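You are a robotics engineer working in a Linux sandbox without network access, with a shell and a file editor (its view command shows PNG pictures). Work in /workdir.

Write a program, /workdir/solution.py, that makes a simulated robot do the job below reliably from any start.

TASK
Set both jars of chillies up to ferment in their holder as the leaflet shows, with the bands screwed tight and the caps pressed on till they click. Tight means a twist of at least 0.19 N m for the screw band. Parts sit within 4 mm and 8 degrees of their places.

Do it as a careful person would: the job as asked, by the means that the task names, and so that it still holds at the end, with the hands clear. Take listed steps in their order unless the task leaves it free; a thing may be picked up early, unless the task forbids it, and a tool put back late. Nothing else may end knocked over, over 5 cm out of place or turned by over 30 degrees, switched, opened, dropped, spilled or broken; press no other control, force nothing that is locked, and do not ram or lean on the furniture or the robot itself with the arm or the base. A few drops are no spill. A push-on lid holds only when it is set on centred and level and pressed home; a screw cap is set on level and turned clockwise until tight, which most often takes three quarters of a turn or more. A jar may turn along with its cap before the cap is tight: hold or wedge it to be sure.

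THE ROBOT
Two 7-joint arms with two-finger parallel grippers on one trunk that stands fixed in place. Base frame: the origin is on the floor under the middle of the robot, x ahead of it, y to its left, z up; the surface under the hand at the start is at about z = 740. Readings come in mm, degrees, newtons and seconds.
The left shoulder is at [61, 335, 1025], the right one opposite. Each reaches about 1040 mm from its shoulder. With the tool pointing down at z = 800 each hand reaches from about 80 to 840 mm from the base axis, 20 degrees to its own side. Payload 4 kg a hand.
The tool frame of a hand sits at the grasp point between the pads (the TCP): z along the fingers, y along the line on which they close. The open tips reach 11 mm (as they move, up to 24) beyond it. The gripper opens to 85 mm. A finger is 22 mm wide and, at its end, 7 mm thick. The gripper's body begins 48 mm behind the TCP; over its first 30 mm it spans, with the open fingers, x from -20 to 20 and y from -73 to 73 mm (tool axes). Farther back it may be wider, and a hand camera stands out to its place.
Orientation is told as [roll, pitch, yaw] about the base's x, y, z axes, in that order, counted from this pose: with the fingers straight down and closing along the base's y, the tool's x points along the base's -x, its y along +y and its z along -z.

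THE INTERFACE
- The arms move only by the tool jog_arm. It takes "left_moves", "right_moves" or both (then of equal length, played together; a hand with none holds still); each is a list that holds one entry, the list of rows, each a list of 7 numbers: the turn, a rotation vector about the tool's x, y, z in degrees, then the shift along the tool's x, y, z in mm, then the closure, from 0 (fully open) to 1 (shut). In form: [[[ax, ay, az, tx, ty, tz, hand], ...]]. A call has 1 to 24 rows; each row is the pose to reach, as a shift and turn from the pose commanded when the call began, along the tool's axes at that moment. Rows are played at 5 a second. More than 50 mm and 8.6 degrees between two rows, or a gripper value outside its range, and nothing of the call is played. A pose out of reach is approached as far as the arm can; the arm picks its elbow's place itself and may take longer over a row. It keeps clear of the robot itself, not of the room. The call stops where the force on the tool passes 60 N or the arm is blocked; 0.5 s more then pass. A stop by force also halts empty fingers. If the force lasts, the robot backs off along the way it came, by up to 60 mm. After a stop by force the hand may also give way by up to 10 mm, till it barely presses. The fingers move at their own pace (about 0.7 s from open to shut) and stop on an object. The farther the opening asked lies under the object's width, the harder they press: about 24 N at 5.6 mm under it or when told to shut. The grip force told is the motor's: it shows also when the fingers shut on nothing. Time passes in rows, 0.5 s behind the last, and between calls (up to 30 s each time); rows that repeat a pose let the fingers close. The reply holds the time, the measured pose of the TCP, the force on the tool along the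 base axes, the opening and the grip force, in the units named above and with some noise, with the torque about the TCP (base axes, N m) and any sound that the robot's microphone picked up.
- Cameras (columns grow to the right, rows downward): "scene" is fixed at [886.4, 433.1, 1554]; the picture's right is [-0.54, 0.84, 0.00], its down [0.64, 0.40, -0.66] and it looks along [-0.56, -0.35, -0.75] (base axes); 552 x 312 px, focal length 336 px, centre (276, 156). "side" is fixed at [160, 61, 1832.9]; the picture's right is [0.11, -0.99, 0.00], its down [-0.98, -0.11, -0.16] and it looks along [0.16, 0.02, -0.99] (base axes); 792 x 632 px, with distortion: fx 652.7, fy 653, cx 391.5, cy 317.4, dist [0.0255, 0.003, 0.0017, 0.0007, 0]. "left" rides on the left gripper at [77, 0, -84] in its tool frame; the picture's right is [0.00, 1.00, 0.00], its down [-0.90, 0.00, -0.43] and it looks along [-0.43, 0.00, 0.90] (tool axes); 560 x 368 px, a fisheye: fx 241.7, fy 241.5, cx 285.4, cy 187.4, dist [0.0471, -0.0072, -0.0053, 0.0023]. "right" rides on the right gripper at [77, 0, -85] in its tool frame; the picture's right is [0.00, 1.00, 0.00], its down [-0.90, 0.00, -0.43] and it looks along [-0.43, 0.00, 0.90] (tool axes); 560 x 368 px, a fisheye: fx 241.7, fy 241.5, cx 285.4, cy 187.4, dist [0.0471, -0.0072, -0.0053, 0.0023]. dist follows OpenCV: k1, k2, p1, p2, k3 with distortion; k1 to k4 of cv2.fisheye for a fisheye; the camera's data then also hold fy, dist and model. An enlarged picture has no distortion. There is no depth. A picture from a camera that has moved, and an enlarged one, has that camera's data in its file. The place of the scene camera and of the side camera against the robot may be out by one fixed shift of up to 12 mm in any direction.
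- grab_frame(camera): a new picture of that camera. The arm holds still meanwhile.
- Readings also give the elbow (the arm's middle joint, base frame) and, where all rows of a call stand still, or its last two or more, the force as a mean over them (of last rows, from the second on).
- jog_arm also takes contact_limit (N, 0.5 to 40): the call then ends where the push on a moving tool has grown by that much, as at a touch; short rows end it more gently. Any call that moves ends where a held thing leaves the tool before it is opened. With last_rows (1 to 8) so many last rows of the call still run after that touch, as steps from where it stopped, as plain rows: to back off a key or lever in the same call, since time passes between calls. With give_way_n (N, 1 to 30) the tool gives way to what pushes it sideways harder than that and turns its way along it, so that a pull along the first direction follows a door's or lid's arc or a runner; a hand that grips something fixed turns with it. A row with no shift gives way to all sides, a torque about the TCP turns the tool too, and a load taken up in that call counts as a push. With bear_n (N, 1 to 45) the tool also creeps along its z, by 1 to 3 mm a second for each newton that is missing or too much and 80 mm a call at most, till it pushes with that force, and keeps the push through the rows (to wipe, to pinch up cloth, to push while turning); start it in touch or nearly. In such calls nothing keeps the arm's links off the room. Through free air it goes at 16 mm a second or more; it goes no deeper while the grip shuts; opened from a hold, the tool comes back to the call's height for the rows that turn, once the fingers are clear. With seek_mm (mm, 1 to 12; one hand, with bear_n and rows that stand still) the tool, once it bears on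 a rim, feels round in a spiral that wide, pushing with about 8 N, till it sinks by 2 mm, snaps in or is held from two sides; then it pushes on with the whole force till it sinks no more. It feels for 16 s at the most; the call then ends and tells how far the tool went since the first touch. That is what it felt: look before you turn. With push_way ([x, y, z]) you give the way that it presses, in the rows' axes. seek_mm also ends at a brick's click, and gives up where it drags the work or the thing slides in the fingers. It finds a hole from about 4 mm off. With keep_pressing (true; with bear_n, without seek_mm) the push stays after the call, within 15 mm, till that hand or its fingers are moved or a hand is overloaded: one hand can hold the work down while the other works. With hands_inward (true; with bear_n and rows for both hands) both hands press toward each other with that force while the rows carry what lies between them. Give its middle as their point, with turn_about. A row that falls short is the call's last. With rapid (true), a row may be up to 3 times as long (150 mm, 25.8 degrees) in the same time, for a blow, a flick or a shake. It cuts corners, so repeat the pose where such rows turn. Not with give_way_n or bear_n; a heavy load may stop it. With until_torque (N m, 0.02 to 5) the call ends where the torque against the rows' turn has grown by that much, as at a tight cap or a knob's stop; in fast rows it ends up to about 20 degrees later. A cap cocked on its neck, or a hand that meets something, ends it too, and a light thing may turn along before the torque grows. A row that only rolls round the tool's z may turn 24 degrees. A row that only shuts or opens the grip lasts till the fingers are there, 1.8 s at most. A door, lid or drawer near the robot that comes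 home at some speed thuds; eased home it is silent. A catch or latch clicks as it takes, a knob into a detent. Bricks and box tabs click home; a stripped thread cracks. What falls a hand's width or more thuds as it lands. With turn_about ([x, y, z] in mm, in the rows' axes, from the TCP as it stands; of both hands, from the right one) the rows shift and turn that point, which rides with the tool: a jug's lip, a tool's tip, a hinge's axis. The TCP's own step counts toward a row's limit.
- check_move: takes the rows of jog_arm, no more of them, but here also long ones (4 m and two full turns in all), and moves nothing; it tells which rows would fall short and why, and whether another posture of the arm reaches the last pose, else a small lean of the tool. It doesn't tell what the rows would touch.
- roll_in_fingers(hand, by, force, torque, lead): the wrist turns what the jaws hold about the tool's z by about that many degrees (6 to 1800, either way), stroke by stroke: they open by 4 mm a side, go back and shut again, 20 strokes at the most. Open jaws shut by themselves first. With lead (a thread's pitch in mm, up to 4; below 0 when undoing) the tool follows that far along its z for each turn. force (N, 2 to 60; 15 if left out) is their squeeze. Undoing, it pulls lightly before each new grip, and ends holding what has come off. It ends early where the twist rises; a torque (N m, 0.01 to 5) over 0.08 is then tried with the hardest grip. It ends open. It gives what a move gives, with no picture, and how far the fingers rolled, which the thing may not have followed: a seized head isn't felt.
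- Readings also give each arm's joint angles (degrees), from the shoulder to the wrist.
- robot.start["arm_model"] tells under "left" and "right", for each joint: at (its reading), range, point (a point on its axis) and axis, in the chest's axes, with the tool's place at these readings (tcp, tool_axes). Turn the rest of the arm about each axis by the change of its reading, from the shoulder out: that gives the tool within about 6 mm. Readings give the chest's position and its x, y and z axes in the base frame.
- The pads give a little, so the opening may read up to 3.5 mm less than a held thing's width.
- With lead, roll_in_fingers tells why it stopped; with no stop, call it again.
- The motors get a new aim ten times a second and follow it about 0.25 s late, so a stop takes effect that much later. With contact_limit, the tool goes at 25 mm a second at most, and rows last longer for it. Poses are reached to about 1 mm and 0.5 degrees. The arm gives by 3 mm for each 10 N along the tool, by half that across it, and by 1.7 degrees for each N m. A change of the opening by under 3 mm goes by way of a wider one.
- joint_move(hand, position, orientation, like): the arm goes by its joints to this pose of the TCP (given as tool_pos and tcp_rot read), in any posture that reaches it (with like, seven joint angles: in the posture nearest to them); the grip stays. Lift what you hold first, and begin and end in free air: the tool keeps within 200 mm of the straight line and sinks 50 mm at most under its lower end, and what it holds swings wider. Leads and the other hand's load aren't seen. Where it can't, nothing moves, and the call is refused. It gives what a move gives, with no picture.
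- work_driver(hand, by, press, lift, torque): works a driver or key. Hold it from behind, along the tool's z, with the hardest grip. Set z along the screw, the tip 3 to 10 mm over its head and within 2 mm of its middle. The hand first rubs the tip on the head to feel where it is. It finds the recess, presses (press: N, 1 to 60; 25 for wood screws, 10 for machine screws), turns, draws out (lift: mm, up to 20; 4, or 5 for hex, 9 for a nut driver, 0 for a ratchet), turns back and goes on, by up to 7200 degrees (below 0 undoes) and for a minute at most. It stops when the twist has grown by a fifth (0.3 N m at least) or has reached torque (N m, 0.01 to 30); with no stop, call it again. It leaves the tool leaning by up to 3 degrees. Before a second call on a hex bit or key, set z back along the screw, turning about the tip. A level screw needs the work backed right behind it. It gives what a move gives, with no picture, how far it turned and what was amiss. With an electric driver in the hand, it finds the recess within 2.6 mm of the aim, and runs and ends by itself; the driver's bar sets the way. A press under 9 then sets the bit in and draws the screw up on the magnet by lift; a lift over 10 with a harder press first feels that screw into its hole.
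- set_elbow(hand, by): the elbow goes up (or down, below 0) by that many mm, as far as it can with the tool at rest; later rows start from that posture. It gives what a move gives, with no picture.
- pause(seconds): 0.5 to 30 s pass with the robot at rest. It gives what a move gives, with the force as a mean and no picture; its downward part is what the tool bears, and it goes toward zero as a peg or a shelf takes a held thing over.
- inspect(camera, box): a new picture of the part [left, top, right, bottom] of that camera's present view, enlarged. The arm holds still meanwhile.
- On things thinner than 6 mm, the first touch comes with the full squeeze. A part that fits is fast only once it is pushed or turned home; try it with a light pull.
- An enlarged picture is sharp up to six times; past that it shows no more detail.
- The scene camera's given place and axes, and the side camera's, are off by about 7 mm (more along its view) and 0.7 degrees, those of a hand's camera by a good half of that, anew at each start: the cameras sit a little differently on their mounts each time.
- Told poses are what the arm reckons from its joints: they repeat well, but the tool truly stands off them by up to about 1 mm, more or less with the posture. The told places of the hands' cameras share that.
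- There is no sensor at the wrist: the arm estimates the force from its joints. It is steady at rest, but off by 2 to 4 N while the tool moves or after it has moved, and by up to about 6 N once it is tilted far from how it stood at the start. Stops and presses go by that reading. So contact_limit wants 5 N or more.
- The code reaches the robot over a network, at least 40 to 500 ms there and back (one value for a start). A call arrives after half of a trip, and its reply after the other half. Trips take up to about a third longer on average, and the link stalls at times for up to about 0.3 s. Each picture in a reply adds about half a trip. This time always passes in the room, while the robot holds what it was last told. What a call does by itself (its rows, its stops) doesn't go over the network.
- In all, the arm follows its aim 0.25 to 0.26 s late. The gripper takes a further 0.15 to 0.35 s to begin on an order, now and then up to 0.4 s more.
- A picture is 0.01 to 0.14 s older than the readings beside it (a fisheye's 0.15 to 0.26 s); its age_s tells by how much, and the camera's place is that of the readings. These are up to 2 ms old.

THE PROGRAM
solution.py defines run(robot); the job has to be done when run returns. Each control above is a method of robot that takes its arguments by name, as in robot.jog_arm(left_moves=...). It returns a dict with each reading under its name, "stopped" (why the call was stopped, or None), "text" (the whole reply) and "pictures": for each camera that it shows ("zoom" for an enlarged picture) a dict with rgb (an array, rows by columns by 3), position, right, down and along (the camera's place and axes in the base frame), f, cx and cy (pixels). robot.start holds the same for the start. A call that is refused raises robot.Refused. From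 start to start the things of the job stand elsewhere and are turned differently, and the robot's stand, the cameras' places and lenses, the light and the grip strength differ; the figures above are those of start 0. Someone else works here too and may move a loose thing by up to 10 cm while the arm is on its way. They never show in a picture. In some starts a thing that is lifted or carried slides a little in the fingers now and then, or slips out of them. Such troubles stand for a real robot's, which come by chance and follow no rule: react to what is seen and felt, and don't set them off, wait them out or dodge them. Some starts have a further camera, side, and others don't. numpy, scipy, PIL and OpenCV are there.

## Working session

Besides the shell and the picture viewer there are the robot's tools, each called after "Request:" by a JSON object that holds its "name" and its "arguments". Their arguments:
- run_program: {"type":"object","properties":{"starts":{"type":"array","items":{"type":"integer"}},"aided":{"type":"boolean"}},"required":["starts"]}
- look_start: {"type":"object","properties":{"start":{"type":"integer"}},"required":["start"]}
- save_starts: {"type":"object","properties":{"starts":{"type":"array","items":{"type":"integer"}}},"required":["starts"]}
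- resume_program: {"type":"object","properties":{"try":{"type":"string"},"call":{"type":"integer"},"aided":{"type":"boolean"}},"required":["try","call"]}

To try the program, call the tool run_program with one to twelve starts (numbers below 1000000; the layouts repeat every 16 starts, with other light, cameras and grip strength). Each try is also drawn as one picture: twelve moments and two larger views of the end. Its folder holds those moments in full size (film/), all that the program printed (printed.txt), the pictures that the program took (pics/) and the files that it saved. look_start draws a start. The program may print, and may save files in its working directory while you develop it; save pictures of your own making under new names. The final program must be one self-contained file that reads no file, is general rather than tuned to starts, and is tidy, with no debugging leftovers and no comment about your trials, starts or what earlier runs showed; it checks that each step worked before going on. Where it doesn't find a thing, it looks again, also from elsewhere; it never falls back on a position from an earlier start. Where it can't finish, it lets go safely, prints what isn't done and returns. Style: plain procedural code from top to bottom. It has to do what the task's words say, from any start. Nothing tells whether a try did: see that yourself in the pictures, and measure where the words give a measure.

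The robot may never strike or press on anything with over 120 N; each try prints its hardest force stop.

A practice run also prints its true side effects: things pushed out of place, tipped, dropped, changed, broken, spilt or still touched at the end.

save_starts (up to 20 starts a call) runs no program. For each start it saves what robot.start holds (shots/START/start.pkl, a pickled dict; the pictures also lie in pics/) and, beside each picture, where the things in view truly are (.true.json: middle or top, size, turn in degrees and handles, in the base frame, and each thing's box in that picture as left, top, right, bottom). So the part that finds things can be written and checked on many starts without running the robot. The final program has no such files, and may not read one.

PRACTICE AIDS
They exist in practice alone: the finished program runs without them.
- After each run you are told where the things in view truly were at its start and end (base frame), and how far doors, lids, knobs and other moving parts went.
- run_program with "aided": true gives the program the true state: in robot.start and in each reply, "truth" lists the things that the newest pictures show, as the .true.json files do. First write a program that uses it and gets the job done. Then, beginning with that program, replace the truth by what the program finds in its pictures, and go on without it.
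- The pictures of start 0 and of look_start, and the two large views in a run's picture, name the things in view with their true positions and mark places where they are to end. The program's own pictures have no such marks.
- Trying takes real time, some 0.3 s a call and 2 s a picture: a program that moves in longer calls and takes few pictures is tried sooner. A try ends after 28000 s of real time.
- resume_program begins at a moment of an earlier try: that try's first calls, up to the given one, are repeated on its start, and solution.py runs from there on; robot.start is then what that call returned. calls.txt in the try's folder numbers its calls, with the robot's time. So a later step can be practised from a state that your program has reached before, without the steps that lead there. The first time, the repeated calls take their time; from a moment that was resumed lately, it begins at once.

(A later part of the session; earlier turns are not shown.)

```bash
cd /workdir; sed -n 1,350p dev/d_task.py
```

```text
# ---------------------------------------------------------------- looking round

# Views of the board from either end: ahead of its middle, towards the hand's side, and the camera's side.
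SURVEYS = [[(0, 100, 1), (0, 300, 1)], [(-90, 330, -1), (90, 150, -1)], [(70, 380, 1), (-70, 30, -1)]]


def find_holder(arm):
    for x, y in ((450, 100), (500, -80), (450, 280), (330, 60)):
        move(arm, within_reach(arm, pose_of([x, y, 1100], -90)), hold=2, rough=True)
        holder = spot_holder(snapshot(arm, np.array([x + 70, y - 40, HOLDER_Z]), 400))
        if holder is not None:
            return holder
    raise Mishap('the holder is not to be seen')


def calibrate(arm, world):
    """Takes the camera's mounting error and its white from views of the holder."""
    views = [(-90, 330, 20), (-90, 225, 20), (-180, 225, 20), (-270, 225, 20), (-270, 330, 20)]
    centre, pics = on_holder(world['holder'], [0, 0, 0]), {}
    for view in sorted(views, key=lambda v: -arm['sign'] * possible_yaw(arm, centre, v[0])):
        pose = view_pose(arm, centre, *view)
        move(arm, pose if pics else raised(arm, pose, arm['goal'][2]), pose, hold=2, rough=True)
        pics[view] = snapshot(arm, centre, 125)
    mount, holder, quality = fit_holder(list(pics.values()), world['holder'], 24, mount_free=True)
    if quality < .4:
        raise Mishap("the holder's edges do not show")
    patch = on_holder(holder, circle(15, 0, 20)[0])[None]
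    white = np.mean([np.median(sample(pic['image'], project(remounted(pic, mount), patch))[0], 0)
                     for pic in pics.values()], 0)
    arm.update(mount=mount, white=200 * white / white[1])
    world['holder'] = holder


def read_labels(arm, world):
    """The two stacks to be built, each with its side of the holder and its jar."""
    front = on_holder(world['holder'], [-HOLDER_HALF[0], 0, -15])
    for length, slant in ((290, 28), (330, 38), (270, 20)):
        travel(arm, world, view_pose(arm, front, 0, length, slant))
        votes = red_side(snapshot(arm, front, 110), world['holder'])
        if abs(votes) > .1:
            side = np.sign(votes)
            return [dict(side=side * sign, jar=jar, parts=[], undone=[])
                    for sign, jar in ((1, 'red jar'), (-1, 'green jar'))]
    raise Mishap("the holder's labels cannot be read")


def still_loose(world):
    """How many parts of each kind are not yet in place."""
    placed = [part['kind'] for stack in world['stacks'] for part in stack['parts']]
    counts = {'red jar': 1, 'green jar': 1, **dict.fromkeys(ON_EACH_JAR, 2)}
    return {kind: n - placed.count(kind) for kind, n in counts.items() if n > placed.count(kind)}


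def of_kind(parts, kind):
    return [part for part in parts if part['kind'] == kind]


def lacking(world, kind):
    return len(of_kind(world['loose'], kind)) < still_loose(world)[kind]


def forget(world, part):
    world['loose'] = [other for other in world['loose'] if not overlap(other, part)]


def remember(world, part):
    """Lists a part as loose. If that makes one too many, a near one was moved here or the least clear is not real."""
    forget(world, part)
    world['loose'].append(part)
    world['fixtures'] = world['fixtures'][beside(world['fixtures'], part, 6) | (world['fixtures'][:, 3] > 5)]
    same = of_kind(world['loose'], part['kind'])
    if len(same) > still_loose(world)[part['kind']]:
        forget(world, min(same, key=lambda other: other['score'] - (0 < distance(other, part) < 120)))


def is_news(world, part, certainty):
    """Whether a fit is this sure, and no part that is known to be there explains it."""
    rivals = [other for other in world['loose'] if overlap(other, part)]
    return (part['score'] > certainty * SURE_SCORES[part['kind']]
            and all(part['score'] > other['score'] and part['kind'] != other['kind'] for other in rivals))


def measure(arm, world, guess):
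    """An enlarged picture of the place where a part should be, and the part's best fit in it."""
    kind, grid = guess['kind'], plan_grid(middle(guess), (45, 45), 1.5)
    pic = snapshot(arm, middle(guess), 26 + height(kind) / 2 + radius(kind) / 2)
    if not off_holder(world['holder'], guess['pos'], -10):
        return pic, fit([pic], guess, 4)
    found = [fit_on_ground(pic, world, guess)] + detect(pic, world, kind, grid)
    if kind == 'cup' and best_of(found)['score'] < .85:
        found += detect(pic, world, kind, grid, lying=True)
    return pic, best_of(found)


def look_round(arm, world, point, half):
    """Seeks parts around a point that are not known to be there, and makes sure of each in an enlarged picture."""
    pic, grid = snapshot(arm, point, 400), plan_grid(point, half, 2)
    guesses = [guess for kind in still_loose(world) for guess in detect(pic, world, kind, grid)]
    if 'cup' in still_loose(world) and lacking(world, 'cup'):
        guesses += detect(pic, world, 'cup', grid, lying=True)
    for guess in sorted(guesses, key=lambda guess: -guess['score']):
        if is_news(world, guess, .8 if lacking(world, guess['kind']) else 1.15):
            seen = measure(arm, world, guess)[1]
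            if is_news(world, seen, 1):
                remember(world, seen)


def go_to_view(arm, world, view):
    """Takes the camera high over the board; returns the point that it looks at."""
    ahead, aside, camera_side = view
    point = on_holder(world['holder'], [ahead - 50, arm['sign'] * aside, -25])
    if arm['goal'][2] < 1000:
        move(arm, raised(arm, arm['goal'], 1000), rough=True)
    arm['opening'] = 85
    move(arm, view_pose(arm, point, -90 * arm['sign'] * camera_side, 420, 13), hold=2, rough=True)
    return point


def survey(arms, world, kinds):
    """Looks over the board, from one viewpoint after another, till all parts of these kinds are found."""
    for views in SURVEYS:
        for arm in sorted(arms, key=lambda arm: arm['parked']):
            for view in views:
                if not any(lacking(world, kind) for kind in kinds):
                    return
                make_way(arms, arm)
                look_round(arm, world, go_to_view(arm, world, view), (320, 230))


def get_bearings(arms):
    """Calibrates both cameras, and finds the holder, the board, the leaflet and the parts."""
    make_way(arms, arms[0])
    world = dict(holder=find_holder(arms[0]), fixtures=np.empty((0, 4)), loose=[], stacks=[], failed=[])
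    pics = []
    for arm in arms:
        make_way(arms, arm)
        calibrate(arm, world)
        world['stacks'] = world['stacks'] or read_labels(arm, world)
        pics += [snapshot(arm, go_to_view(arm, world, view), 400) for view in SURVEYS[0]]
    grid = plan_grid(world['holder'], (360, 560), 2)
    world.update(board=find_board(pics, grid), leaflet=find_leaflet(pics, grid, world['holder']))
    survey(arms, world, still_loose(world))
    world['fixtures'] = find_fixtures(pics, grid, world)
    return world


# ---------------------------------------------------------------- taking a part

def grasp_options(arm, part):
    """Poses (cost, pose) that put the pads on either side of the part, whatever stands in the way."""
    (width, level), slope = SHAPES[part['kind']]['grip'], tilt(part)
    if slope > 60:
        holds = [(share * height(part['kind']), sink) for sink in (8, 4) for share in (.8, .62)]
        pitches = {pitch: .04 * pitch for pitch in (40, 50, 60, 75, 90)}
    else:
        holds, pitches = [(level, 0), (level, -3)], {0: 0, 10: 1.5, 20: 3}
        pitches.update({pitch: .04 * pitch for pitch in (slope / 2, slope) if slope > 5})
    for spin in bearing(part['axis']) * (slope > 5) + np.arange(0, 360, 90 if slope > 60 else 15):
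        for pitch in {sign * p for p in pitches for sign in (-1, 1)}:
            frame = turn(lean_to(part['axis'])) @ turn(spin * UP) @ DOWN @ turn([0, pitch, 0])
            for rank, (level, sink) in enumerate(holds):
                pos = part['pos'] + level * part['axis'] - (fingertip(width) - sink) * frame[:, 2]
                pose = pose_from(pos, frame, easy_yaw(arm, pos))
                lean, twist = np.linalg.norm(pose[4:]), abs(pose[3] - easy_yaw(arm, pos))
                if lean < 52 and twist < YAW_RANGE:
                    yield .6 * rank + pitches[abs(pitch)] + .01 * lean + .002 * abs(pose[3] - arm['goal'][3]), pose


def backed_off(pose, part, gap):
    """The grasp drawn back along the fingers till their tips are this far from the part."""
    along = frame_of(pose)[:, 2]
    depth = ((surface(part) - pose[:3]) @ along).min()
    return shifted(pose, (depth - gap - fingertip(SHAPES[part['kind']]['grip'][0])) * along)


def hover_pose(arm, pose, part):
    return raised(arm, backed_off(pose, part, 45), 858)


def plan_grasp(arm, world, part):
    """The best grasp that is clear and in reach, and the opening for it; None if there is none."""
    width, cloud = SHAPES[part['kind']]['grip'][0], obstacles(world, but=part)
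    floor = plan_grid(middle(part), (100, 100), 4).reshape(-1, 3)
    floor[:, 2] = ground(world['board'] + [0, 0, 2], floor)
    cloud = np.vstack([cloud[np.hypot(*(cloud[:, :2] - part['pos'][:2]).T) < 260], with_margin(floor, 1.5)])
    options = []
    for cost, pose in grasp_options(arm, part):
        if wrist_fits(arm, world, shifted(pose, 10 * UP)):
            cost += sum(2 for other in world['failed'] if np.abs(pose - other).max() < 20)
            for extra, penalty in ((18, 0), (8, 1)):
                share = min(room(cloud, pose, width + extra, width), 1)
                if share > .1:
                    options.append((cost + penalty + 6 * (1 - share), pose, width + extra))
    refused = []
    for _, pose, opening in sorted(options, key=lambda option: option[0]):
        if len(refused) < 14 and all(np.abs(pose - other)[3:].max() > 4 for other in refused):
            if reachable(arm, route(arm, world, hover_pose(arm, pose, part)) + [pose]):
                return pose, opening
            refused.append(pose)
    return None


def grounded(world, part):
    """A part that stands flat on the ground, with its height and axis made exact."""
    if tilt(part) < 4 and abs(hover_gap(world['board'], part)) < 4:
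        part = dict(part, axis=UP)
        return dict(part, pos=part['pos'] - hover_gap(world['board'], part) * UP)
    return part


def look_closely(arm, world, part):
    """Notes what stands around a part now, and returns a picture of the part and its pose in it."""
    pic, seen = measure(arm, world, part)
    forget(world, part)
    there = seen['score'] > GOOD_SCORE and (distance(seen, part) < 12 or is_news(world, seen, 1))
    if there:
        seen = fit([pic], seen, 1.3, (30, 3, 10))
        remember(world, dict(seen, score=1))
    look_round(arm, world, middle(part), (140, 140))
    if not there:
        raise Elsewhere(f"the {part['kind']} is not where it was")
    return pic, seen


def flipped(part):
    return dict(part, pos=top(part), axis=-part['axis'])


def closed_end(arm, world, bell):
    """The way a lying bell's closed end points: its open end shows dark."""
    brightness = []
    for guess in (bell, flipped(bell)):
        travel(arm, world, view_pose(arm, guess['pos'], bearing(guess['axis']), 220, 27))
        pic = snapshot(arm, middle(guess), 45)
        guess = fit([pic], slide(pic, guess, 6), 3, (30, 3, 5))
        end, side = (circle(2.5, 0, 12)[0] @ turn(lean_to(guess['axis'])).T + centre
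                     for centre in (guess['pos'] + 3 * UP, middle(guess) + 8 * UP))
        values = sample(pic['image'][..., 0], project(pic, np.array([end, side]))).mean(1)
        brightness.append(values[0] / max(values[1], .01))
    return bell['axis'] * (1 if brightness[0] < brightness[1] else -1)


def approach(arm, world, part):
    """Hovers over a part till it is measured from where it will be taken; returns the picture, part and grasp."""
    pic, way = None, None
    for looks in range(4):
        if part['kind'] == 'bell' and tilt(part) > 60:
            way = closed_end(arm, world, part) if way is None else way
            part = part if part['axis'] @ way > 0 else flipped(part)
        grasp = plan_grasp(arm, world, grounded(world, part))
        if grasp:
            arm.update(grasp=grasp[0], opening=min(grasp[1], 85))
            hover = hover_pose(arm, grasp[0], part)
        elif pic:
            break
        else:
            hover = view_pose(arm, top(part), arm['goal'][3], 220, 22)
        arrived = pic and np.abs(hover - arm['goal']).max() < 12
        if not arrived:
            travel(arm, world, hover)
        if arrived or looks == 3:
            return pic, part, grasp[0]
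        pic, part = look_closely(arm, world, part)
    raise Mishap(f"no clear grasp of the {part['kind']} was found")


def take(arm, world, part):
    kind = part['kind']
    first_pic, part, grasp = approach(arm, world, part)
    planned = grounded(world, part)
    move(arm, backed_off(grasp, part, 12), step=25, hold=2)
    pic = snapshot(arm, middle(part), 20 + height(kind) / 2 + radius(kind) / 2)
    part = grounded(world, fit([first_pic, pic], part, 2, (30, 3, 10)))
    if fit([pic], part, 1.3)['edges'] < .3:
        raise Elsewhere(f'the {kind} has been moved')
    level = SHAPES[kind]['grip'][1]
    grasp = shifted(grasp, part['pos'] - planned['pos'] + level * (part['axis'] - planned['axis']))
    move(arm, backed_off(grasp, part, 8), grasp, step=5, contact_limit=8)
    if np.linalg.norm((arm['pose'] - grasp)[:3]) > 3:
        raise Mishap(f'the fingers met something beside the {kind}')
    opening = arm['opening']
    set_fingers(arm, 0)
    if abs(arm['width'] + .7 - SHAPES[kind]['grip'][0]) > 3.5:
        set_fingers(arm, opening)
        raise Mishap(f'the fingers did not close on the {kind}')
    held = in_hand(arm, part)
    arm['held'] = dict(held, pos=held['pos'] - [0, (held['pos'] + level * held['axis'])[1], 0])
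    forget(world, part)
    move(arm, shifted(arm['goal'], 30 * UP), step=15)


# ---------------------------------------------------------------- putting it in place

def pocket(world, stack):
    return on_holder(world['holder'], [0, stack['side'] * POCKET_OFFSET, POCKET_FLOOR_Z - HOLDER_Z])


def stack_top(stack):
    return max([HOLDER_Z] + [top(part)[2] for part in stack['parts']])


def measure_held(arm):
    """Looks at how the part lies in the fingers, where it may have slid or tipped."""
    part, frame = carried(arm), frame_of(arm['pose'])
    pic = snapshot(arm, middle(part), 20 + height(part['kind']) / 2 + radius(part['kind']) / 2)
    pads = part['pos'] + SHAPES[part['kind']]['grip'][1] * part['axis']
    best = fit([pic], part, 2, (10, 10, 10))
    for slid, tipped in [(s, t) for t in (0, -8, 8, -16, 16) for s in (0, 4, 8)] * int(best['edges'] < .75):
        tip = turn(tipped * frame[:, 1])
        guess = dict(part, pos=pads + tip @ (part['pos'] - pads) - slid * UP, axis=tip @ part['axis'])
        guess = fit([pic], slide(pic, guess, 4.5), 3, (10, 10, 10))
        best = guess if guess['edges'] > best['edges'] + .05 else best
    if best['edges'] > .5:
        arm['held'] = in_hand(arm, best)


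def sight_target(arm, world, stack):
    """The middle (x, y) of what is to take the held part, seen past that part."""
    below = {'band': 'lid', 'cup': 'lid', 'bell': 'cup', 'cap': 'cup'}.get(arm['held']['kind'])
    if below:
        part = of_kind(stack['parts'], below)[0]
        part = dict(part, kind='grommet') if below == 'lid' else part
        pic = snapshot(arm, top(part), 40)
        hide(pic, surface(carried(arm)))
        seen = fit([pic], part, 3, (30, .5, 1))
        if seen['score'] > GOOD_SCORE:
            return top(seen)[:2]
        if below == 'cup':
            return top(part)[:2]
    pic = snapshot(arm, on_holder(world['holder'], [0, stack['side'] * 30, 0]), 130)
    for part in [carried(arm)] + [part for s in world['stacks'] for part in s['parts']]:
        hide(pic, surface(part))
    _, holder, quality = fit_holder([pic], world['holder'], 10)
    if quality < .2:
        raise Mishap('the holder is not where it was')
    world['holder'] = holder
    return pocket(world, stack)[:2]


def upright_pose(arm, foot, yaw):
    """The hand's pose that stands the held part upright with its foot here."""
    pose = pose_of([0, 0, 0], yaw)
    pose[4:] = -lean_to(carried(arm, pose)['axis'])
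    return shifted(pose, foot - carried(arm, pose)['pos'])


def placing_yaw(arm, world, foot):
    """A yaw at which the hand, leaning as the held part needs, is clear and in reach."""
    if np.linalg.norm(upright_pose(arm, foot, 0)[4:]) < 10:
```

```bash
cd /workdir; sed -n 351,700p dev/d_task.py
```

```text
        return arm['goal'][3]
    cloud, easy, options = obstacles(world), easy_yaw(arm, foot), []
    for yaw in easy + np.arange(-180, 181, 20):
        pose = upright_pose(arm, foot + 8 * UP, yaw)
        share = min(room(cloud, pose, arm['width'] + 14, arm['width']), 1)
        if share > .2 and wrist_fits(arm, world, pose):
            stretch = abs(np.linalg.norm(wrist_offset(arm, pose)) - 520)
            options.append((stretch + .5 * abs(yaw - easy) - 400 * share, pose))
    for _, pose in sorted(options, key=lambda option: option[0]):
        if reachable(arm, route(arm, world, pose) + [shifted(pose, -25 * UP)]):
            return pose[3]
    raise Mishap(f"the {arm['held']['kind']} cannot be turned upright")


def release_height(arm, stack, yaw):
    """How low the held part's foot is to go: to its seat, or till the fingers near the mouth it drops into."""
    kind = arm['held']['kind']
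    seat = POCKET_FLOOR_Z + SHAPES[kind]['seat']
    if kind not in ('weight', 'bell'):
        return seat
    pose = upright_pose(arm, np.zeros(3), yaw)
    lowest = min((pose[:3] + frame_of(pose) @ [x, 0, fingertip(arm['width'])])[2] for x in (-11, 11))
    return max(seat, stack_top(stack) + (-6 if kind == 'weight' else 3) - lowest)


def lower(arm, level):
    """Lowers the held part till its foot is at this level or it touches; returns how far it stayed above."""
    for limit in (6, 7):
        above = carried(arm)['pos'][2] - level
        reply = move(arm, shifted(arm['goal'], -above * UP), step=3, contact_limit=limit)
        if not reply['stopped'] or carried(arm)['pos'][2] - level < 5:
            break
    return carried(arm)['pos'][2] - level


def pushing(arm, force, inwards=.4):
    """Options of a move that presses down. The arm bends outwards under the load, so the push is aimed inwards."""
    way = unit(-UP - inwards * heading(bearing(arm['pose'][:3] - arm['shoulder'])))
    return dict(bear_n=force, push_way=(way @ frame_of(arm['goal'])).tolist())


def press(arm, force, hold=3):
    move(arm, hold=hold, **pushing(arm, force))


def press_till_click(arm, forces):
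    for force in forces:
        press(arm, force)
        if arm['clicked']:
            return True
    return False


def let_go(arm):
    kind, arm['held'] = arm['held']['kind'], None
    set_fingers(arm, SHAPES[kind]['grip'][0] + (5 if kind == 'weight' else 14))
    move(arm, shifted(arm['goal'], 35 * UP), step=12)


def put(arm, world, stack):
    """Puts the held part onto the stack and lets go; returns where it should be now."""
    kind, centre = arm['held']['kind'], pocket(world, stack)
    for nudge in ((0, 0), (0, 0), (1, 0), (-1, 0), (0, 1), (0, -1)):
        view = pose_of([centre[0] - 38, centre[1], 0], -180)
        lowest = min(surface(carried(arm, view))[:, 2].min(), -fingertip(arm['width']))
        travel(arm, world, within_reach(arm, shifted(view, (stack_top(stack) + 38 - lowest) * UP)))
        measure_held(arm)
        foot = np.r_[sight_target(arm, world, stack) + nudge, stack_top(stack)]
        yaw = placing_yaw(arm, world, foot)
        if np.linalg.norm(upright_pose(arm, foot, yaw)[4:]) > 10:
            travel(arm, world, upright_pose(arm, foot + 30 * UP, yaw))
        move(arm, upright_pose(arm, foot + 25 * UP, yaw), upright_pose(arm, foot + 5 * UP, yaw), step=15)
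        level, overshoot = release_height(arm, stack, yaw), 0 if kind in ('weight', 'bell') else 3
        arm['clicked'] = False
        above = lower(arm, level - overshoot) - overshoot
        if kind == 'cap':
            stack['clicked'] = press_till_click(arm, (10, 19))
        elif above > 2.5 and overshoot:
            move(arm, hold=2, seek_mm=3, **pushing(arm, 12, inwards=0))
            above = carried(arm)['pos'][2] - level
        if above < 2.5 or kind == 'cap':
            let_go(arm)
            return dict(kind=kind, pos=np.r_[foot[:2], POCKET_FLOOR_Z + SHAPES[kind]['seat']], axis=UP)
        move(arm, shifted(arm['goal'], 25 * UP), step=12)
    raise Mishap(f'the {kind} does not go into its place')


def set_down(arm, world, near):
    """Stands the held part on the free spot of the board that is nearest to a place."""
    grid = plan_grid(world['holder'], (200, 360), 10).reshape(-1, 3) + BOARD_Z * UP
    grid = grid[(grid[:, :2] @ world['board'][:, :2].T - world['board'][:, 2]).max(1) < -35]
    crowding = np.maximum(85 - cKDTree(obstacles(world)[:, :2]).query(grid[:, :2])[0], 0)
    stretch = np.maximum(np.hypot(*(grid - arm['shoulder'])[:, :2].T) - 630, 0)
    foot = grid[np.argmin(np.hypot(*(grid - near)[:, :2].T) + 20 * (crowding + stretch))]
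    yaw = placing_yaw(arm, world, foot + 10 * UP)
    travel(arm, world, upright_pose(arm, foot + 25 * UP, yaw))
    measure_held(arm)
    move(arm, upright_pose(arm, foot + 10 * UP, yaw), step=10)
    lower(arm, BOARD_Z - 3)
    remember(world, dict(carried(arm), score=1))
    let_go(arm)


def put_back(arm, world):
    """Lays the held part down where and as it was taken."""
    travel(arm, world, shifted(arm['grasp'], 25 * UP))
    move(arm, arm['grasp'], step=3, contact_limit=6)
    remember(world, dict(carried(arm), score=1))
    let_go(arm)


def look_at_placed(arm, world, part):
    """The best fit of a part that was just put in place; if it does not show, it is sought from other sides."""
    best = dict(part, score=0)
    for yaw, slant in ((arm['goal'][3], 22), (-100, 28), (-260, 28)):
        travel(arm, world, view_pose(arm, top(part), yaw, 185 if part['kind'] == 'weight' else 165, slant))
        pic = snapshot(arm, middle(part), 22 + height(part['kind']) / 2 + radius(part['kind']) / 2)
        jar = 'jar' in part['kind']
        guesses = [fit([pic], part, 3, (30, .1, .2) if jar else (30, 3, 4))]
        if guesses[0]['score'] < .6 and not jar:
            guesses += [fit([pic], slide(pic, dict(part, pos=part['pos'] + z * UP), 9), 4) for z in (0, 5, 10)]
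        best = best_of([best] + guesses)
        if best['score'] > GOOD_SCORE:
            break
    return best


def sits_right(part, meant):
    shift = part['pos'] - meant['pos']
    return np.hypot(*shift[:2]) < 4 and abs(shift[2]) < 3.5 and tilt(part) < 7


# ---------------------------------------------------------------- bands and caps

BAND_SCREWED_DOWN = 89.5
WEIGHT_PLAY = 1.7


def roll(arm, by, swing=15, **options):
    return move(arm, arm['goal'] + pose_of([0, 0, 0], by), swing=swing, **options)


def screw_down(arm, band, strokes):
    """Turns the band by its side, in strokes of 255 degrees; two bring it nearly to its seat."""
    (width, level), seated = SHAPES['band']['grip'], POCKET_FLOOR_Z + BAND_SCREWED_DOWN
    yaw, arm['opening'] = easy_yaw(arm, band['pos']) + 127, width + 16
    for stroke in range(strokes):
        foot = np.r_[band['pos'][:2], max(band['pos'][2] - 2.9 * stroke, seated)]
        grasp = pose_of(foot + (level + fingertip(width)) * UP, yaw)
        move(arm, shifted(np.r_[grasp[:3], arm['goal'][3], 0, 0, 0], 25 * UP), step=20)
        roll(arm, yaw - arm['goal'][3])
        move(arm, grasp, step=8, hold=1)
        set_fingers(arm, 0)
        if abs(arm['width'] - width) > 4:
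            set_fingers(arm, width + 16)
            raise Mishap('the fingers did not close on the band')
        roll(arm, -255, swing=11, bear_n=8)
        set_fingers(arm, width + 16)
    move(arm, shifted(arm['goal'], 35 * UP), step=12)


def touch_top(arm, part, opening, yaw):
    """Sets the fingertips onto the top of a part."""
    arm['opening'] = opening
    pose = pose_of(top(part) + fingertip(opening) * UP, yaw)
    move(arm, shifted(np.r_[pose[:3], arm['goal'][3:]], 30 * UP), shifted(pose, 30 * UP), hold=2)
    move(arm, shifted(pose, 8 * UP), step=10)
    move(arm, shifted(pose, -4 * UP), step=3, contact_limit=6)


def lift_off(arm):
    press(arm, 3, hold=2)
    return move(arm, shifted(arm['goal'], 35 * UP), step=10)


def tighten(arm, band):
    """Turns the band by its top, pressing so hard that the jar is wedged on the pocket's floor.

    Returns True when a twist well over the 0.19 N m that count as tight has stopped the turn twice running.
    """
    stops = 0
    for _ in range(5):
        force, twist, by = (38, .38, 24) if stops else (32, .3, 95)
        touch_top(arm, band, 36, easy_yaw(arm, band['pos']) + by / 2)
        press(arm, force)
        reply = roll(arm, -by, swing=4, until_torque=twist, **pushing(arm, force))
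        lift_off(arm)
        stops = stops + 1 if 'torque' in (reply['stopped'] or '') else 0
        if stops == 2:
            return True
    return False


def centre_weight(arm, weight, meant):
    """Draws the weight to the middle of its jar, with the fingertips pressed onto its knob."""
    touch_top(arm, weight, 0, arm['goal'][3])
    press(arm, 6, hold=2)
    move(arm, shifted(arm['goal'], (meant['pos'] - weight['pos']) * [1, 1, 0]), step=1, hold=2, **pushing(arm, 6, 0))
    lift_off(arm)


def press_home(arm, cap):
    arm['clicked'] = False
    touch_top(arm, cap, 10, arm['goal'][3])
    clicked = press_till_click(arm, (20, 32))
    lift_off(arm)
    return clicked


# ---------------------------------------------------------------- the job

def span(arm, point):
    return np.hypot(*(point - arm['shoulder'])[:2])


def ranked_arms(arms, part, place):
    """The arms that reach the part, first the one that has least to stretch to it and to its place."""
    able = [arm for arm in arms if span(arm, part['pos']) < 700] or arms
    return sorted(able, key=lambda arm: max(span(arm, part['pos']), span(arm, place), 520) + 20 * arm['parked'])


def fetch_and_put(arms, arm, world, stack, part):
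    """One try at bringing a loose part onto the stack."""
    kind, place = part['kind'], pocket(world, stack)
    take(arm, world, part)
    if span(arm, place) > 680:
        set_down(arm, world, place)
        raise Elsewhere(f'the {kind} is handed over by way of the board')
    meant = put(arm, world, stack)
    seen = look_at_placed(arm, world, meant)
    if seen['score'] < GOOD_SCORE:
        survey(arms, world, [kind])
        make_way(arms, arm)
        if not lacking(world, kind):
            raise Mishap(f'the {kind} fell beside its place')
        stack['undone'].append(f'the {kind} could not be seen in its place')
        seen = meant
    elif kind == 'cap' and not stack['clicked'] and tilt(seen) < 10:
        stack['clicked'] = press_home(arm, seen)
        seen = look_at_placed(arm, world, meant)
    elif kind == 'weight':
        for _ in range(3):
            if distance(seen, meant) > WEIGHT_PLAY and top(seen)[2] < stack_top(stack):
                centre_weight(arm, seen, meant)
                seen = look_at_placed(arm, world, meant)
    if not sits_right(seen, meant):
        if kind != 'weight' or top(seen)[2] > stack_top(stack) + 3:
            remember(world, dict(seen, score=1))
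            raise Mishap(f'the {kind} sits askew')
        stack['undone'].append('the weight lies off the middle')
    stack['parts'].append(dict(meant, pos=np.r_[seen['pos'][:2], meant['pos'][2]]))


def recover(arm, world):
    """Gets the hand free after a mishap; what it holds is stood on the board or, failing that, put back."""
    try:
        move(arm, raised(arm, arm['goal'], min(arm['goal'][2] + 40, 1000)), step=15, rough=True)
        if arm['held']:
            set_down(arm, world, arm['pose'][:3])
    except (Mishap, arm['robot'].Refused) as trouble:
        print(f'While getting clear: {trouble}')
        if arm['held']:
            put_back(arm, world)


def add_part(arms, world, stack, kind):
    """Brings the next part onto a stack, trying again after a mishap; returns the arm that did it, or None."""
    world['failed'] = []
    for _ in range(12):
        arm = min(arms, key=lambda arm: arm['parked'])
        try:
            survey(arms, world, [kind])
            parts = sorted(of_kind(world['loose'], kind), key=lambda part: -stack['side'] * part['pos'][1])
            parts = [part for part in parts if part['pos'][2] > BOARD_Z + 10 and tilt(part) < 60] or parts
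            choices = [(arm, part) for part in parts for arm in ranked_arms(arms, part, pocket(world, stack))]
            if not choices:
                return None
            arm, part = choices[len(world['failed']) // 2 % len(choices)]
            make_way(arms, arm)
            fetch_and_put(arms, arm, world, stack, part)
            return arm
        except (Mishap, arm['robot'].Refused) as trouble:
            print(f"{stack['jar']}: {trouble}")
            if not isinstance(trouble, Elsewhere):
                world['failed'].append(arm['grasp'])
            recover(arm, world)
    return None


def close_band(arm, world, stack):
    """Screws the stack's band down and tight; True if it is."""
    band = stack['parts'][-1]
    meant = dict(band, pos=np.r_[band['pos'][:2], POCKET_FLOOR_Z + BAND_SCREWED_DOWN])
    for strokes in (2, 1, 1):
        try:
            screw_down(arm, band, strokes)
            seen = look_at_placed(arm, world, meant)
            band = dict(seen, axis=UP) if seen['score'] > GOOD_SCORE else meant
            if sits_right(seen, meant) and tighten(arm, band):
                stack['parts'][-1] = dict(meant, pos=np.r_[band['pos'][:2], meant['pos'][2]])
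                return True
        except (Mishap, arm['robot'].Refused) as trouble:
            print(f"{stack['jar']}: {trouble}")
            recover(arm, world)
    return False


def assemble(arms, world):
    """Works through the leaflet's steps, each for both jars; returns what is left undone."""
    stacks = sorted(world['stacks'], key=lambda stack: stack['side'])
    for step in ['jar'] + ON_EACH_JAR:
        for stack in list(stacks):
            arm = add_part(arms, world, stack, stack['jar'] if step == 'jar' else step)
            if arm is None:
                stack['undone'].append(f'the {step} and all after it are not in place')
                stacks = [other for other in stacks if other is not stack]
            elif step == 'band' and not close_band(arm, world, stack):
                stack['undone'].append('the band may not be tight')
            elif step == 'cap' and not stack['clicked']:
                stack['undone'].append('the cap was not heard to click')
        stacks.reverse()
    return [f"{stack['jar']}: {what}" for stack in world['stacks'] for what in stack['undone']]


def run(robot):
    arms = [new_arm(robot, 'left'), new_arm(robot, 'right')]
    try:
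        undone = assemble(arms, get_bearings(arms))
    except (Mishap, robot.Refused) as trouble:
        undone = [f'the jars are not set up: {trouble}']
    for arm in arms:
        try:
            park(arm)
        except (Mishap, robot.Refused) as trouble:
            print(f'While getting clear: {trouble}')
    print('Not done: ' + '; '.join(undone) if undone else 'Both jars are set up.')
```

```bash
cd /workdir; cat dev/z_debug.py; cat dev/rp.py; cat dev/L.sh; cat dev/build.sh; ls runs | tail -20
```

```text
# ======== development wrappers
import pickle as _pk, time as _tm, json as _js, builtins as _bi, traceback as _tb
np.set_printoptions(precision=1, suppress=True, linewidth=220)
_D = dict(calls=0, t=0, truth=[], npic=0, world=None, arms=None)
def _log(*a):
    with open('log.txt', 'a') as f: f.write('%4d %6.1f ' % (_D['calls'], _D['t']) + ' '.join(map(str, a)) + '\n')
def print(*a):
    _log('PRINT', *a); _bi.print('[%d]' % _D['calls'], *a)
class _Rob:
    def __init__(s, r): s.r = r; s.start = r.start; s.Refused = r.Refused
    def __getattr__(s, n):
        def f(**k):
            _D['calls'] += 1
            try: r = getattr(s.r, n)(**k)
            except s.r.Refused as e: _log('REFUSED', n, e); raise
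            _D['t'] = r.get('time', _D['t']) or _D['t']; _D['last'] = r
            if r.get('truth'): T = r['truth']; _D['truth'] = T['things'] if isinstance(T, dict) else T
            if n == 'inspect': _D['npic'] += 1
            if n == 'check_move' and 'every row is in reach' not in r['text']: _log('  CHECK', r['text'][:330].replace('\n', ' | '))
            return r
        return f
def _kind(n): return n[:-11] + ' jar' if n.endswith('jar') else n.split()[-1]
def _desc(p):
    s = '%s %s tilt %.1f score %.2f' % (p['kind'], p['pos'], tilt(p), p.get('score', -1))
    T = [t for t in _D['truth'] if _kind(t['name']) == p['kind']]
    if T:
        t = min(T, key=lambda t: np.linalg.norm(middle(p) - t['centre'])); s += ' | err %s tilt %s yaw %s' % (middle(p) - t['centre'], t.get('tilt'), t.get('yaw'))
    return s
def _wrap(name, after=None, before=None):
    f = globals()[name]
    def g(*a, **k):
        if before: before(*a, **k)
        t0 = _tm.process_time(); r = f(*a, **k)
        if after: after(r, _tm.process_time() - t0, *a, **k)
        return r
    globals()[name] = g
def _mv(r, dt, arm, *w, **k):
    s = arm['side']; h = [l for l in r['text'].split('\n') if 'heard' in l or 'seek' in l or 'short' in l]
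    _log('   mv', s[0], arm['pose'][:6], 'e', (arm['pose'] - w[-1])[:3] if w else '', 'F', r[s + '_contact_force'], 'Tz', r[s + '_wrist_torque'][2], 'w', arm['width'],
         {a: b for a, b in k.items() if a not in ('step', 'hold', 'swing', 'push_way')} or '', (r['stopped'] or '')[:70], h or '')
    with open('joints.txt', 'a') as f: f.write('%d %s %s %s %s %s\n' % (_D['calls'], s, np.round(arm['pose'][:6]).astype(int).tolist(), np.round(r[s + '_joint angles']).astype(int).tolist(), np.round(r[s + '_elbow']).astype(int).tolist(), _tb.extract_stack()[-3].name))
_wrap('move', _mv)
def _snap(r, dt, arm, *a):
    r['n'] = _D['npic']
    with open('snaps.pkl', 'ab') as f: _pk.dump(dict(n=_D['npic'], call=_D['calls'], arm={k: v for k, v in arm.items() if k not in ('robot', 'camera')}, args=a, truth=_D['truth'], by=_tb.extract_stack()[-3].name,
                                                     world=_D['world'] and {k: v for k, v in _D['world'].items() if k != 'fixtures'}), f)
_wrap('snapshot', _snap)
_wrap('fit_holder', lambda r, dt, *a, **k: _log('  holder', np.round(r[0], 2).tolist(), np.round(r[1], 2).tolist(), 'q %.2f cpu %.1f' % (r[2], dt)))
_wrap('red_side', lambda r, dt, *a: _log('  labels %.2f' % r))
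def _lr(r, dt, arm, world, point, half):
    _log('  loose', len(world['loose']), 'of', sum(still_loose(world).values()), 'cpu %.1f' % dt)
def _setw(arm, world, *a): _D['world'] = world
_wrap('look_round', _lr, _setw)
_wrap('measure', lambda r, dt, arm, world, g: _log('  MEAS %s %.2f tilt %.0f ->' % (g['kind'], g['score'], tilt(g)), 'e %.2f c %.2f' % (r[1]['edges'], r[1]['colours']), _desc(r[1])))
def _gb(world, dt, arms):
    for p in world['loose']: _log('     ', _desc(p))
    _log('     leaflet', world['leaflet'])
    if _ONLY_SURVEY: raise SystemExit
_wrap('get_bearings', _gb)
_wrap('centre_weight', None, lambda arm, w, m: _log('  CENTRE', m['pos'] - w['pos']))
_wrap('plan_grasp', lambda r, dt, arm, world, part: _log('  grasp', r and (r[0], r[1]), 'cpu %.1f' % dt))
_wrap('look_closely', lambda r, dt, *a: _log('  CLOSE', _desc(r[1]), 'cpu %.1f' % dt))
_wrap('closed_end', lambda r, dt, *a: _log('  closed end', r))
_wrap('measure_held', lambda r, dt, arm: _log('  HELD', _desc(carried(arm)), 'tool', arm['held']['pos'], np.degrees(arm['held']['axis'][:2])), lambda arm: _log('  prior', arm['held']['pos'], np.degrees(arm['held']['axis'][:2])))
_wrap('sight_target', lambda r, dt, arm, world, stack: _log('  TARGET', r, 'pocket', pocket(world, stack)[:2]))
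_wrap('lower', lambda r, dt, arm, level: _log('  LOWER above %.1f' % r, 'foot', carried(arm)['pos'] - [0, 0, 762]))
_wrap('look_at_placed', lambda r, dt, arm, world, part: _log('  PLACED', _desc(r), 'shift', r['pos'] - part['pos']))
def _yaws(arm, band):
    if _D['truth'] and _SPY:
        _real_snapshot(arm, middle(band), 70); _log('  YAWS', [(_kind(t['name']), t['yaw']) for t in _D['truth'] if np.hypot(*(t['centre'] - band['pos'])[:2]) < 10 and _kind(t['name']) in ('band', 'red jar', 'green jar')])
_real_snapshot = snapshot
def _rl(r, dt, arm, by, **k):
    if 'bear_n' in k and _D['truth'] and _SPY:
        p = arm['pose'][:3] - 20 * UP
        _real_snapshot(arm, p, 90); y = {_kind(t['name'])[-3:]: t['yaw'] for t in _D['truth'] if np.hypot(*(t['centre'] - p)[:2]) < 20}
        _log('  ROLL', k['bear_n'], y.get('jar'), y.get('and'), 'rel', (y.get('and', 0) - y.get('jar', 0)) % 360, 'Tz', r[arm['side'] + '_wrist_torque'][2], r['stopped'] or '')
_wrap('roll', _rl)
_wrap('tighten', lambda r, dt, arm, band: (_log('  TIGHT', r), _yaws(arm, band)), _yaws)
def _save(arms, world, stack, kind):
    _log('=====', stack['jar'], kind)
    _pk.dump(([{k: v for k, v in a.items() if k != 'robot'} for a in arms], world), open('state_%d.pkl' % _D['calls'], 'wb'))
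_wrap('add_part', None, _save)
_run = run
def run(robot):
    robot = _Rob(robot)
    try:
        if _RESUME:
            arms, world = _pk.load(open(_RESUME[0], 'rb')); _D['world'] = world
            for a in arms: a['robot'] = robot; a.setdefault('adrift', True); a.setdefault('clicked', False); a.setdefault('grasp', a['pose']); a.setdefault('joints', [0] * 7)
            world.setdefault('failed', []); [s.setdefault('undone', []) for s in world['stacks']]
            for side, kind in _RESUME[1]:
                stack = [s for s in world['stacks'] if s['jar'][0] == side][0]
                arm = add_part(arms, world, stack, kind)
                if kind == 'band': close_band(arm, world, stack)
        else: _run(robot)
    except SystemExit: pass
    except Exception: print(_tb.format_exc())
_RESUME = _ONLY_SURVEY = _SPY = None
# offline replay of snapshots
import sys,pickle,json,glob,time,os
import numpy as np, cv2
np.set_printoptions(precision=2,suppress=True,linewidth=200)
exec(''.join(open('/workdir/dev/'+f).read() for f in ('a_head.py','b_vis.py','c_arm.py','d_task.py')))
sys.path.insert(0,'/workdir/dev'); from mont import mont
def raw(f):
    j=json.load(open(f[:-4]+'.json')); j['rgb']=cv2.imread(f)[:,:,::-1].copy(); return j
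_S={}
def snaps(d):
    d=d if '/' in d else '/workdir/runs/'+d
    if d not in _S:
        L=[]
        with open(d+'/snaps.pkl','rb') as f:
            while 1:
                try: L.append(pickle.load(f))
                except EOFError: break
        F=sorted(glob.glob(d+'/pics/*zoom.png'), key=lambda f:int(os.path.basename(f).split('_')[0]))
        for s in L: s['file']=F[s['n']-1]; s['run']=os.path.basename(d)
        _S[d]=L
    return _S[d]
def at(d,call): return [s for s in snaps(d) if s['call']==call][0]
class Fake:
    def __init__(s,r): s.r=r
    def inspect(s,**k): return {'pictures':{'zoom':s.r}}
def getpic(s):
    r=raw(s['file']); arm=dict(s['arm'],robot=Fake(r),camera=dict(cx=280,cy=180,f=240,rgb=np.zeros((368,560,3))))
    p=snapshot(arm,*s['args'][:2]); p['rgb']=r['rgb']; return p
def kindof(n): return n[:-11]+' jar' if n.endswith('jar') else n.split()[-1]
def truths(s,kind=None): return [dict(t,kind=kindof(t['name'])) for t in s['truth'] if kindof(t['name']) in SHAPES and kind in (None,kindof(t['name']))]
def tpart(t): return dict(kind=t['kind'],pos=np.array(t['centre'])-height(t['kind'])/2*UP,axis=UP)
def draw(pic,part,im=None,col=(0,255,0),rad=12):
    im=pic['rgb'].copy() if im is None else im
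    for u in project(pic,match(pic,part,1)[0]): cv2.circle(im,tuple((u*16).round().astype(int)),rad,col,-1,cv2.LINE_AA,4)
    return im
def state(d,call): return pickle.load(open('/workdir/runs/%s/state_%d.pkl'%(d,call),'rb'))
def show(items,out='/tmp/m.png',cols=4,size=320):
    S=[at(d,c) for d,c in items]; mont([s['file'] for s in S],out,cols,size,['%s %d %s'%(s['run'],s['call'],s['by']) for s in S])
#!/bin/bash
# L.sh run from to [width]
awk -v a=$2 -v b=$3 '$1>=a && $1<=b' /workdir/runs/$1/log.txt | grep -v "  prior\|^.\{12\}      [a-z]\|  holder" | sed 's/  */ /g; s/np.float64//g; s/array//g; s/stopped in row/STOP/; s/contact_limit/cl/' | cut -c1-${4:-165}
#!/bin/bash
cd /workdir; cat dev/a_head.py dev/b_vis.py dev/c_arm.py dev/d_task.py > /tmp/final.py
if [ "$1" = final ]; then cp /tmp/final.py solution.py; else cat /tmp/final.py dev/z_debug.py > solution.py; [ -n "$1" ] && echo "$1" >> solution.py; fi
python3 -c "import ast;ast.parse(open('solution.py').read())"; python3 -m pyflakes /tmp/final.py 2>/dev/null; wc -l /tmp/final.py
016_start124
016_start126
016_start127
017_start124
018_start115
019_start115
020_start115
021_start115
022_start128
022_start129
022_start130
022_start131
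022_start133
022_start135
022_start136
022_start137
022_start138
022_start139
022_start140
022_start141
```

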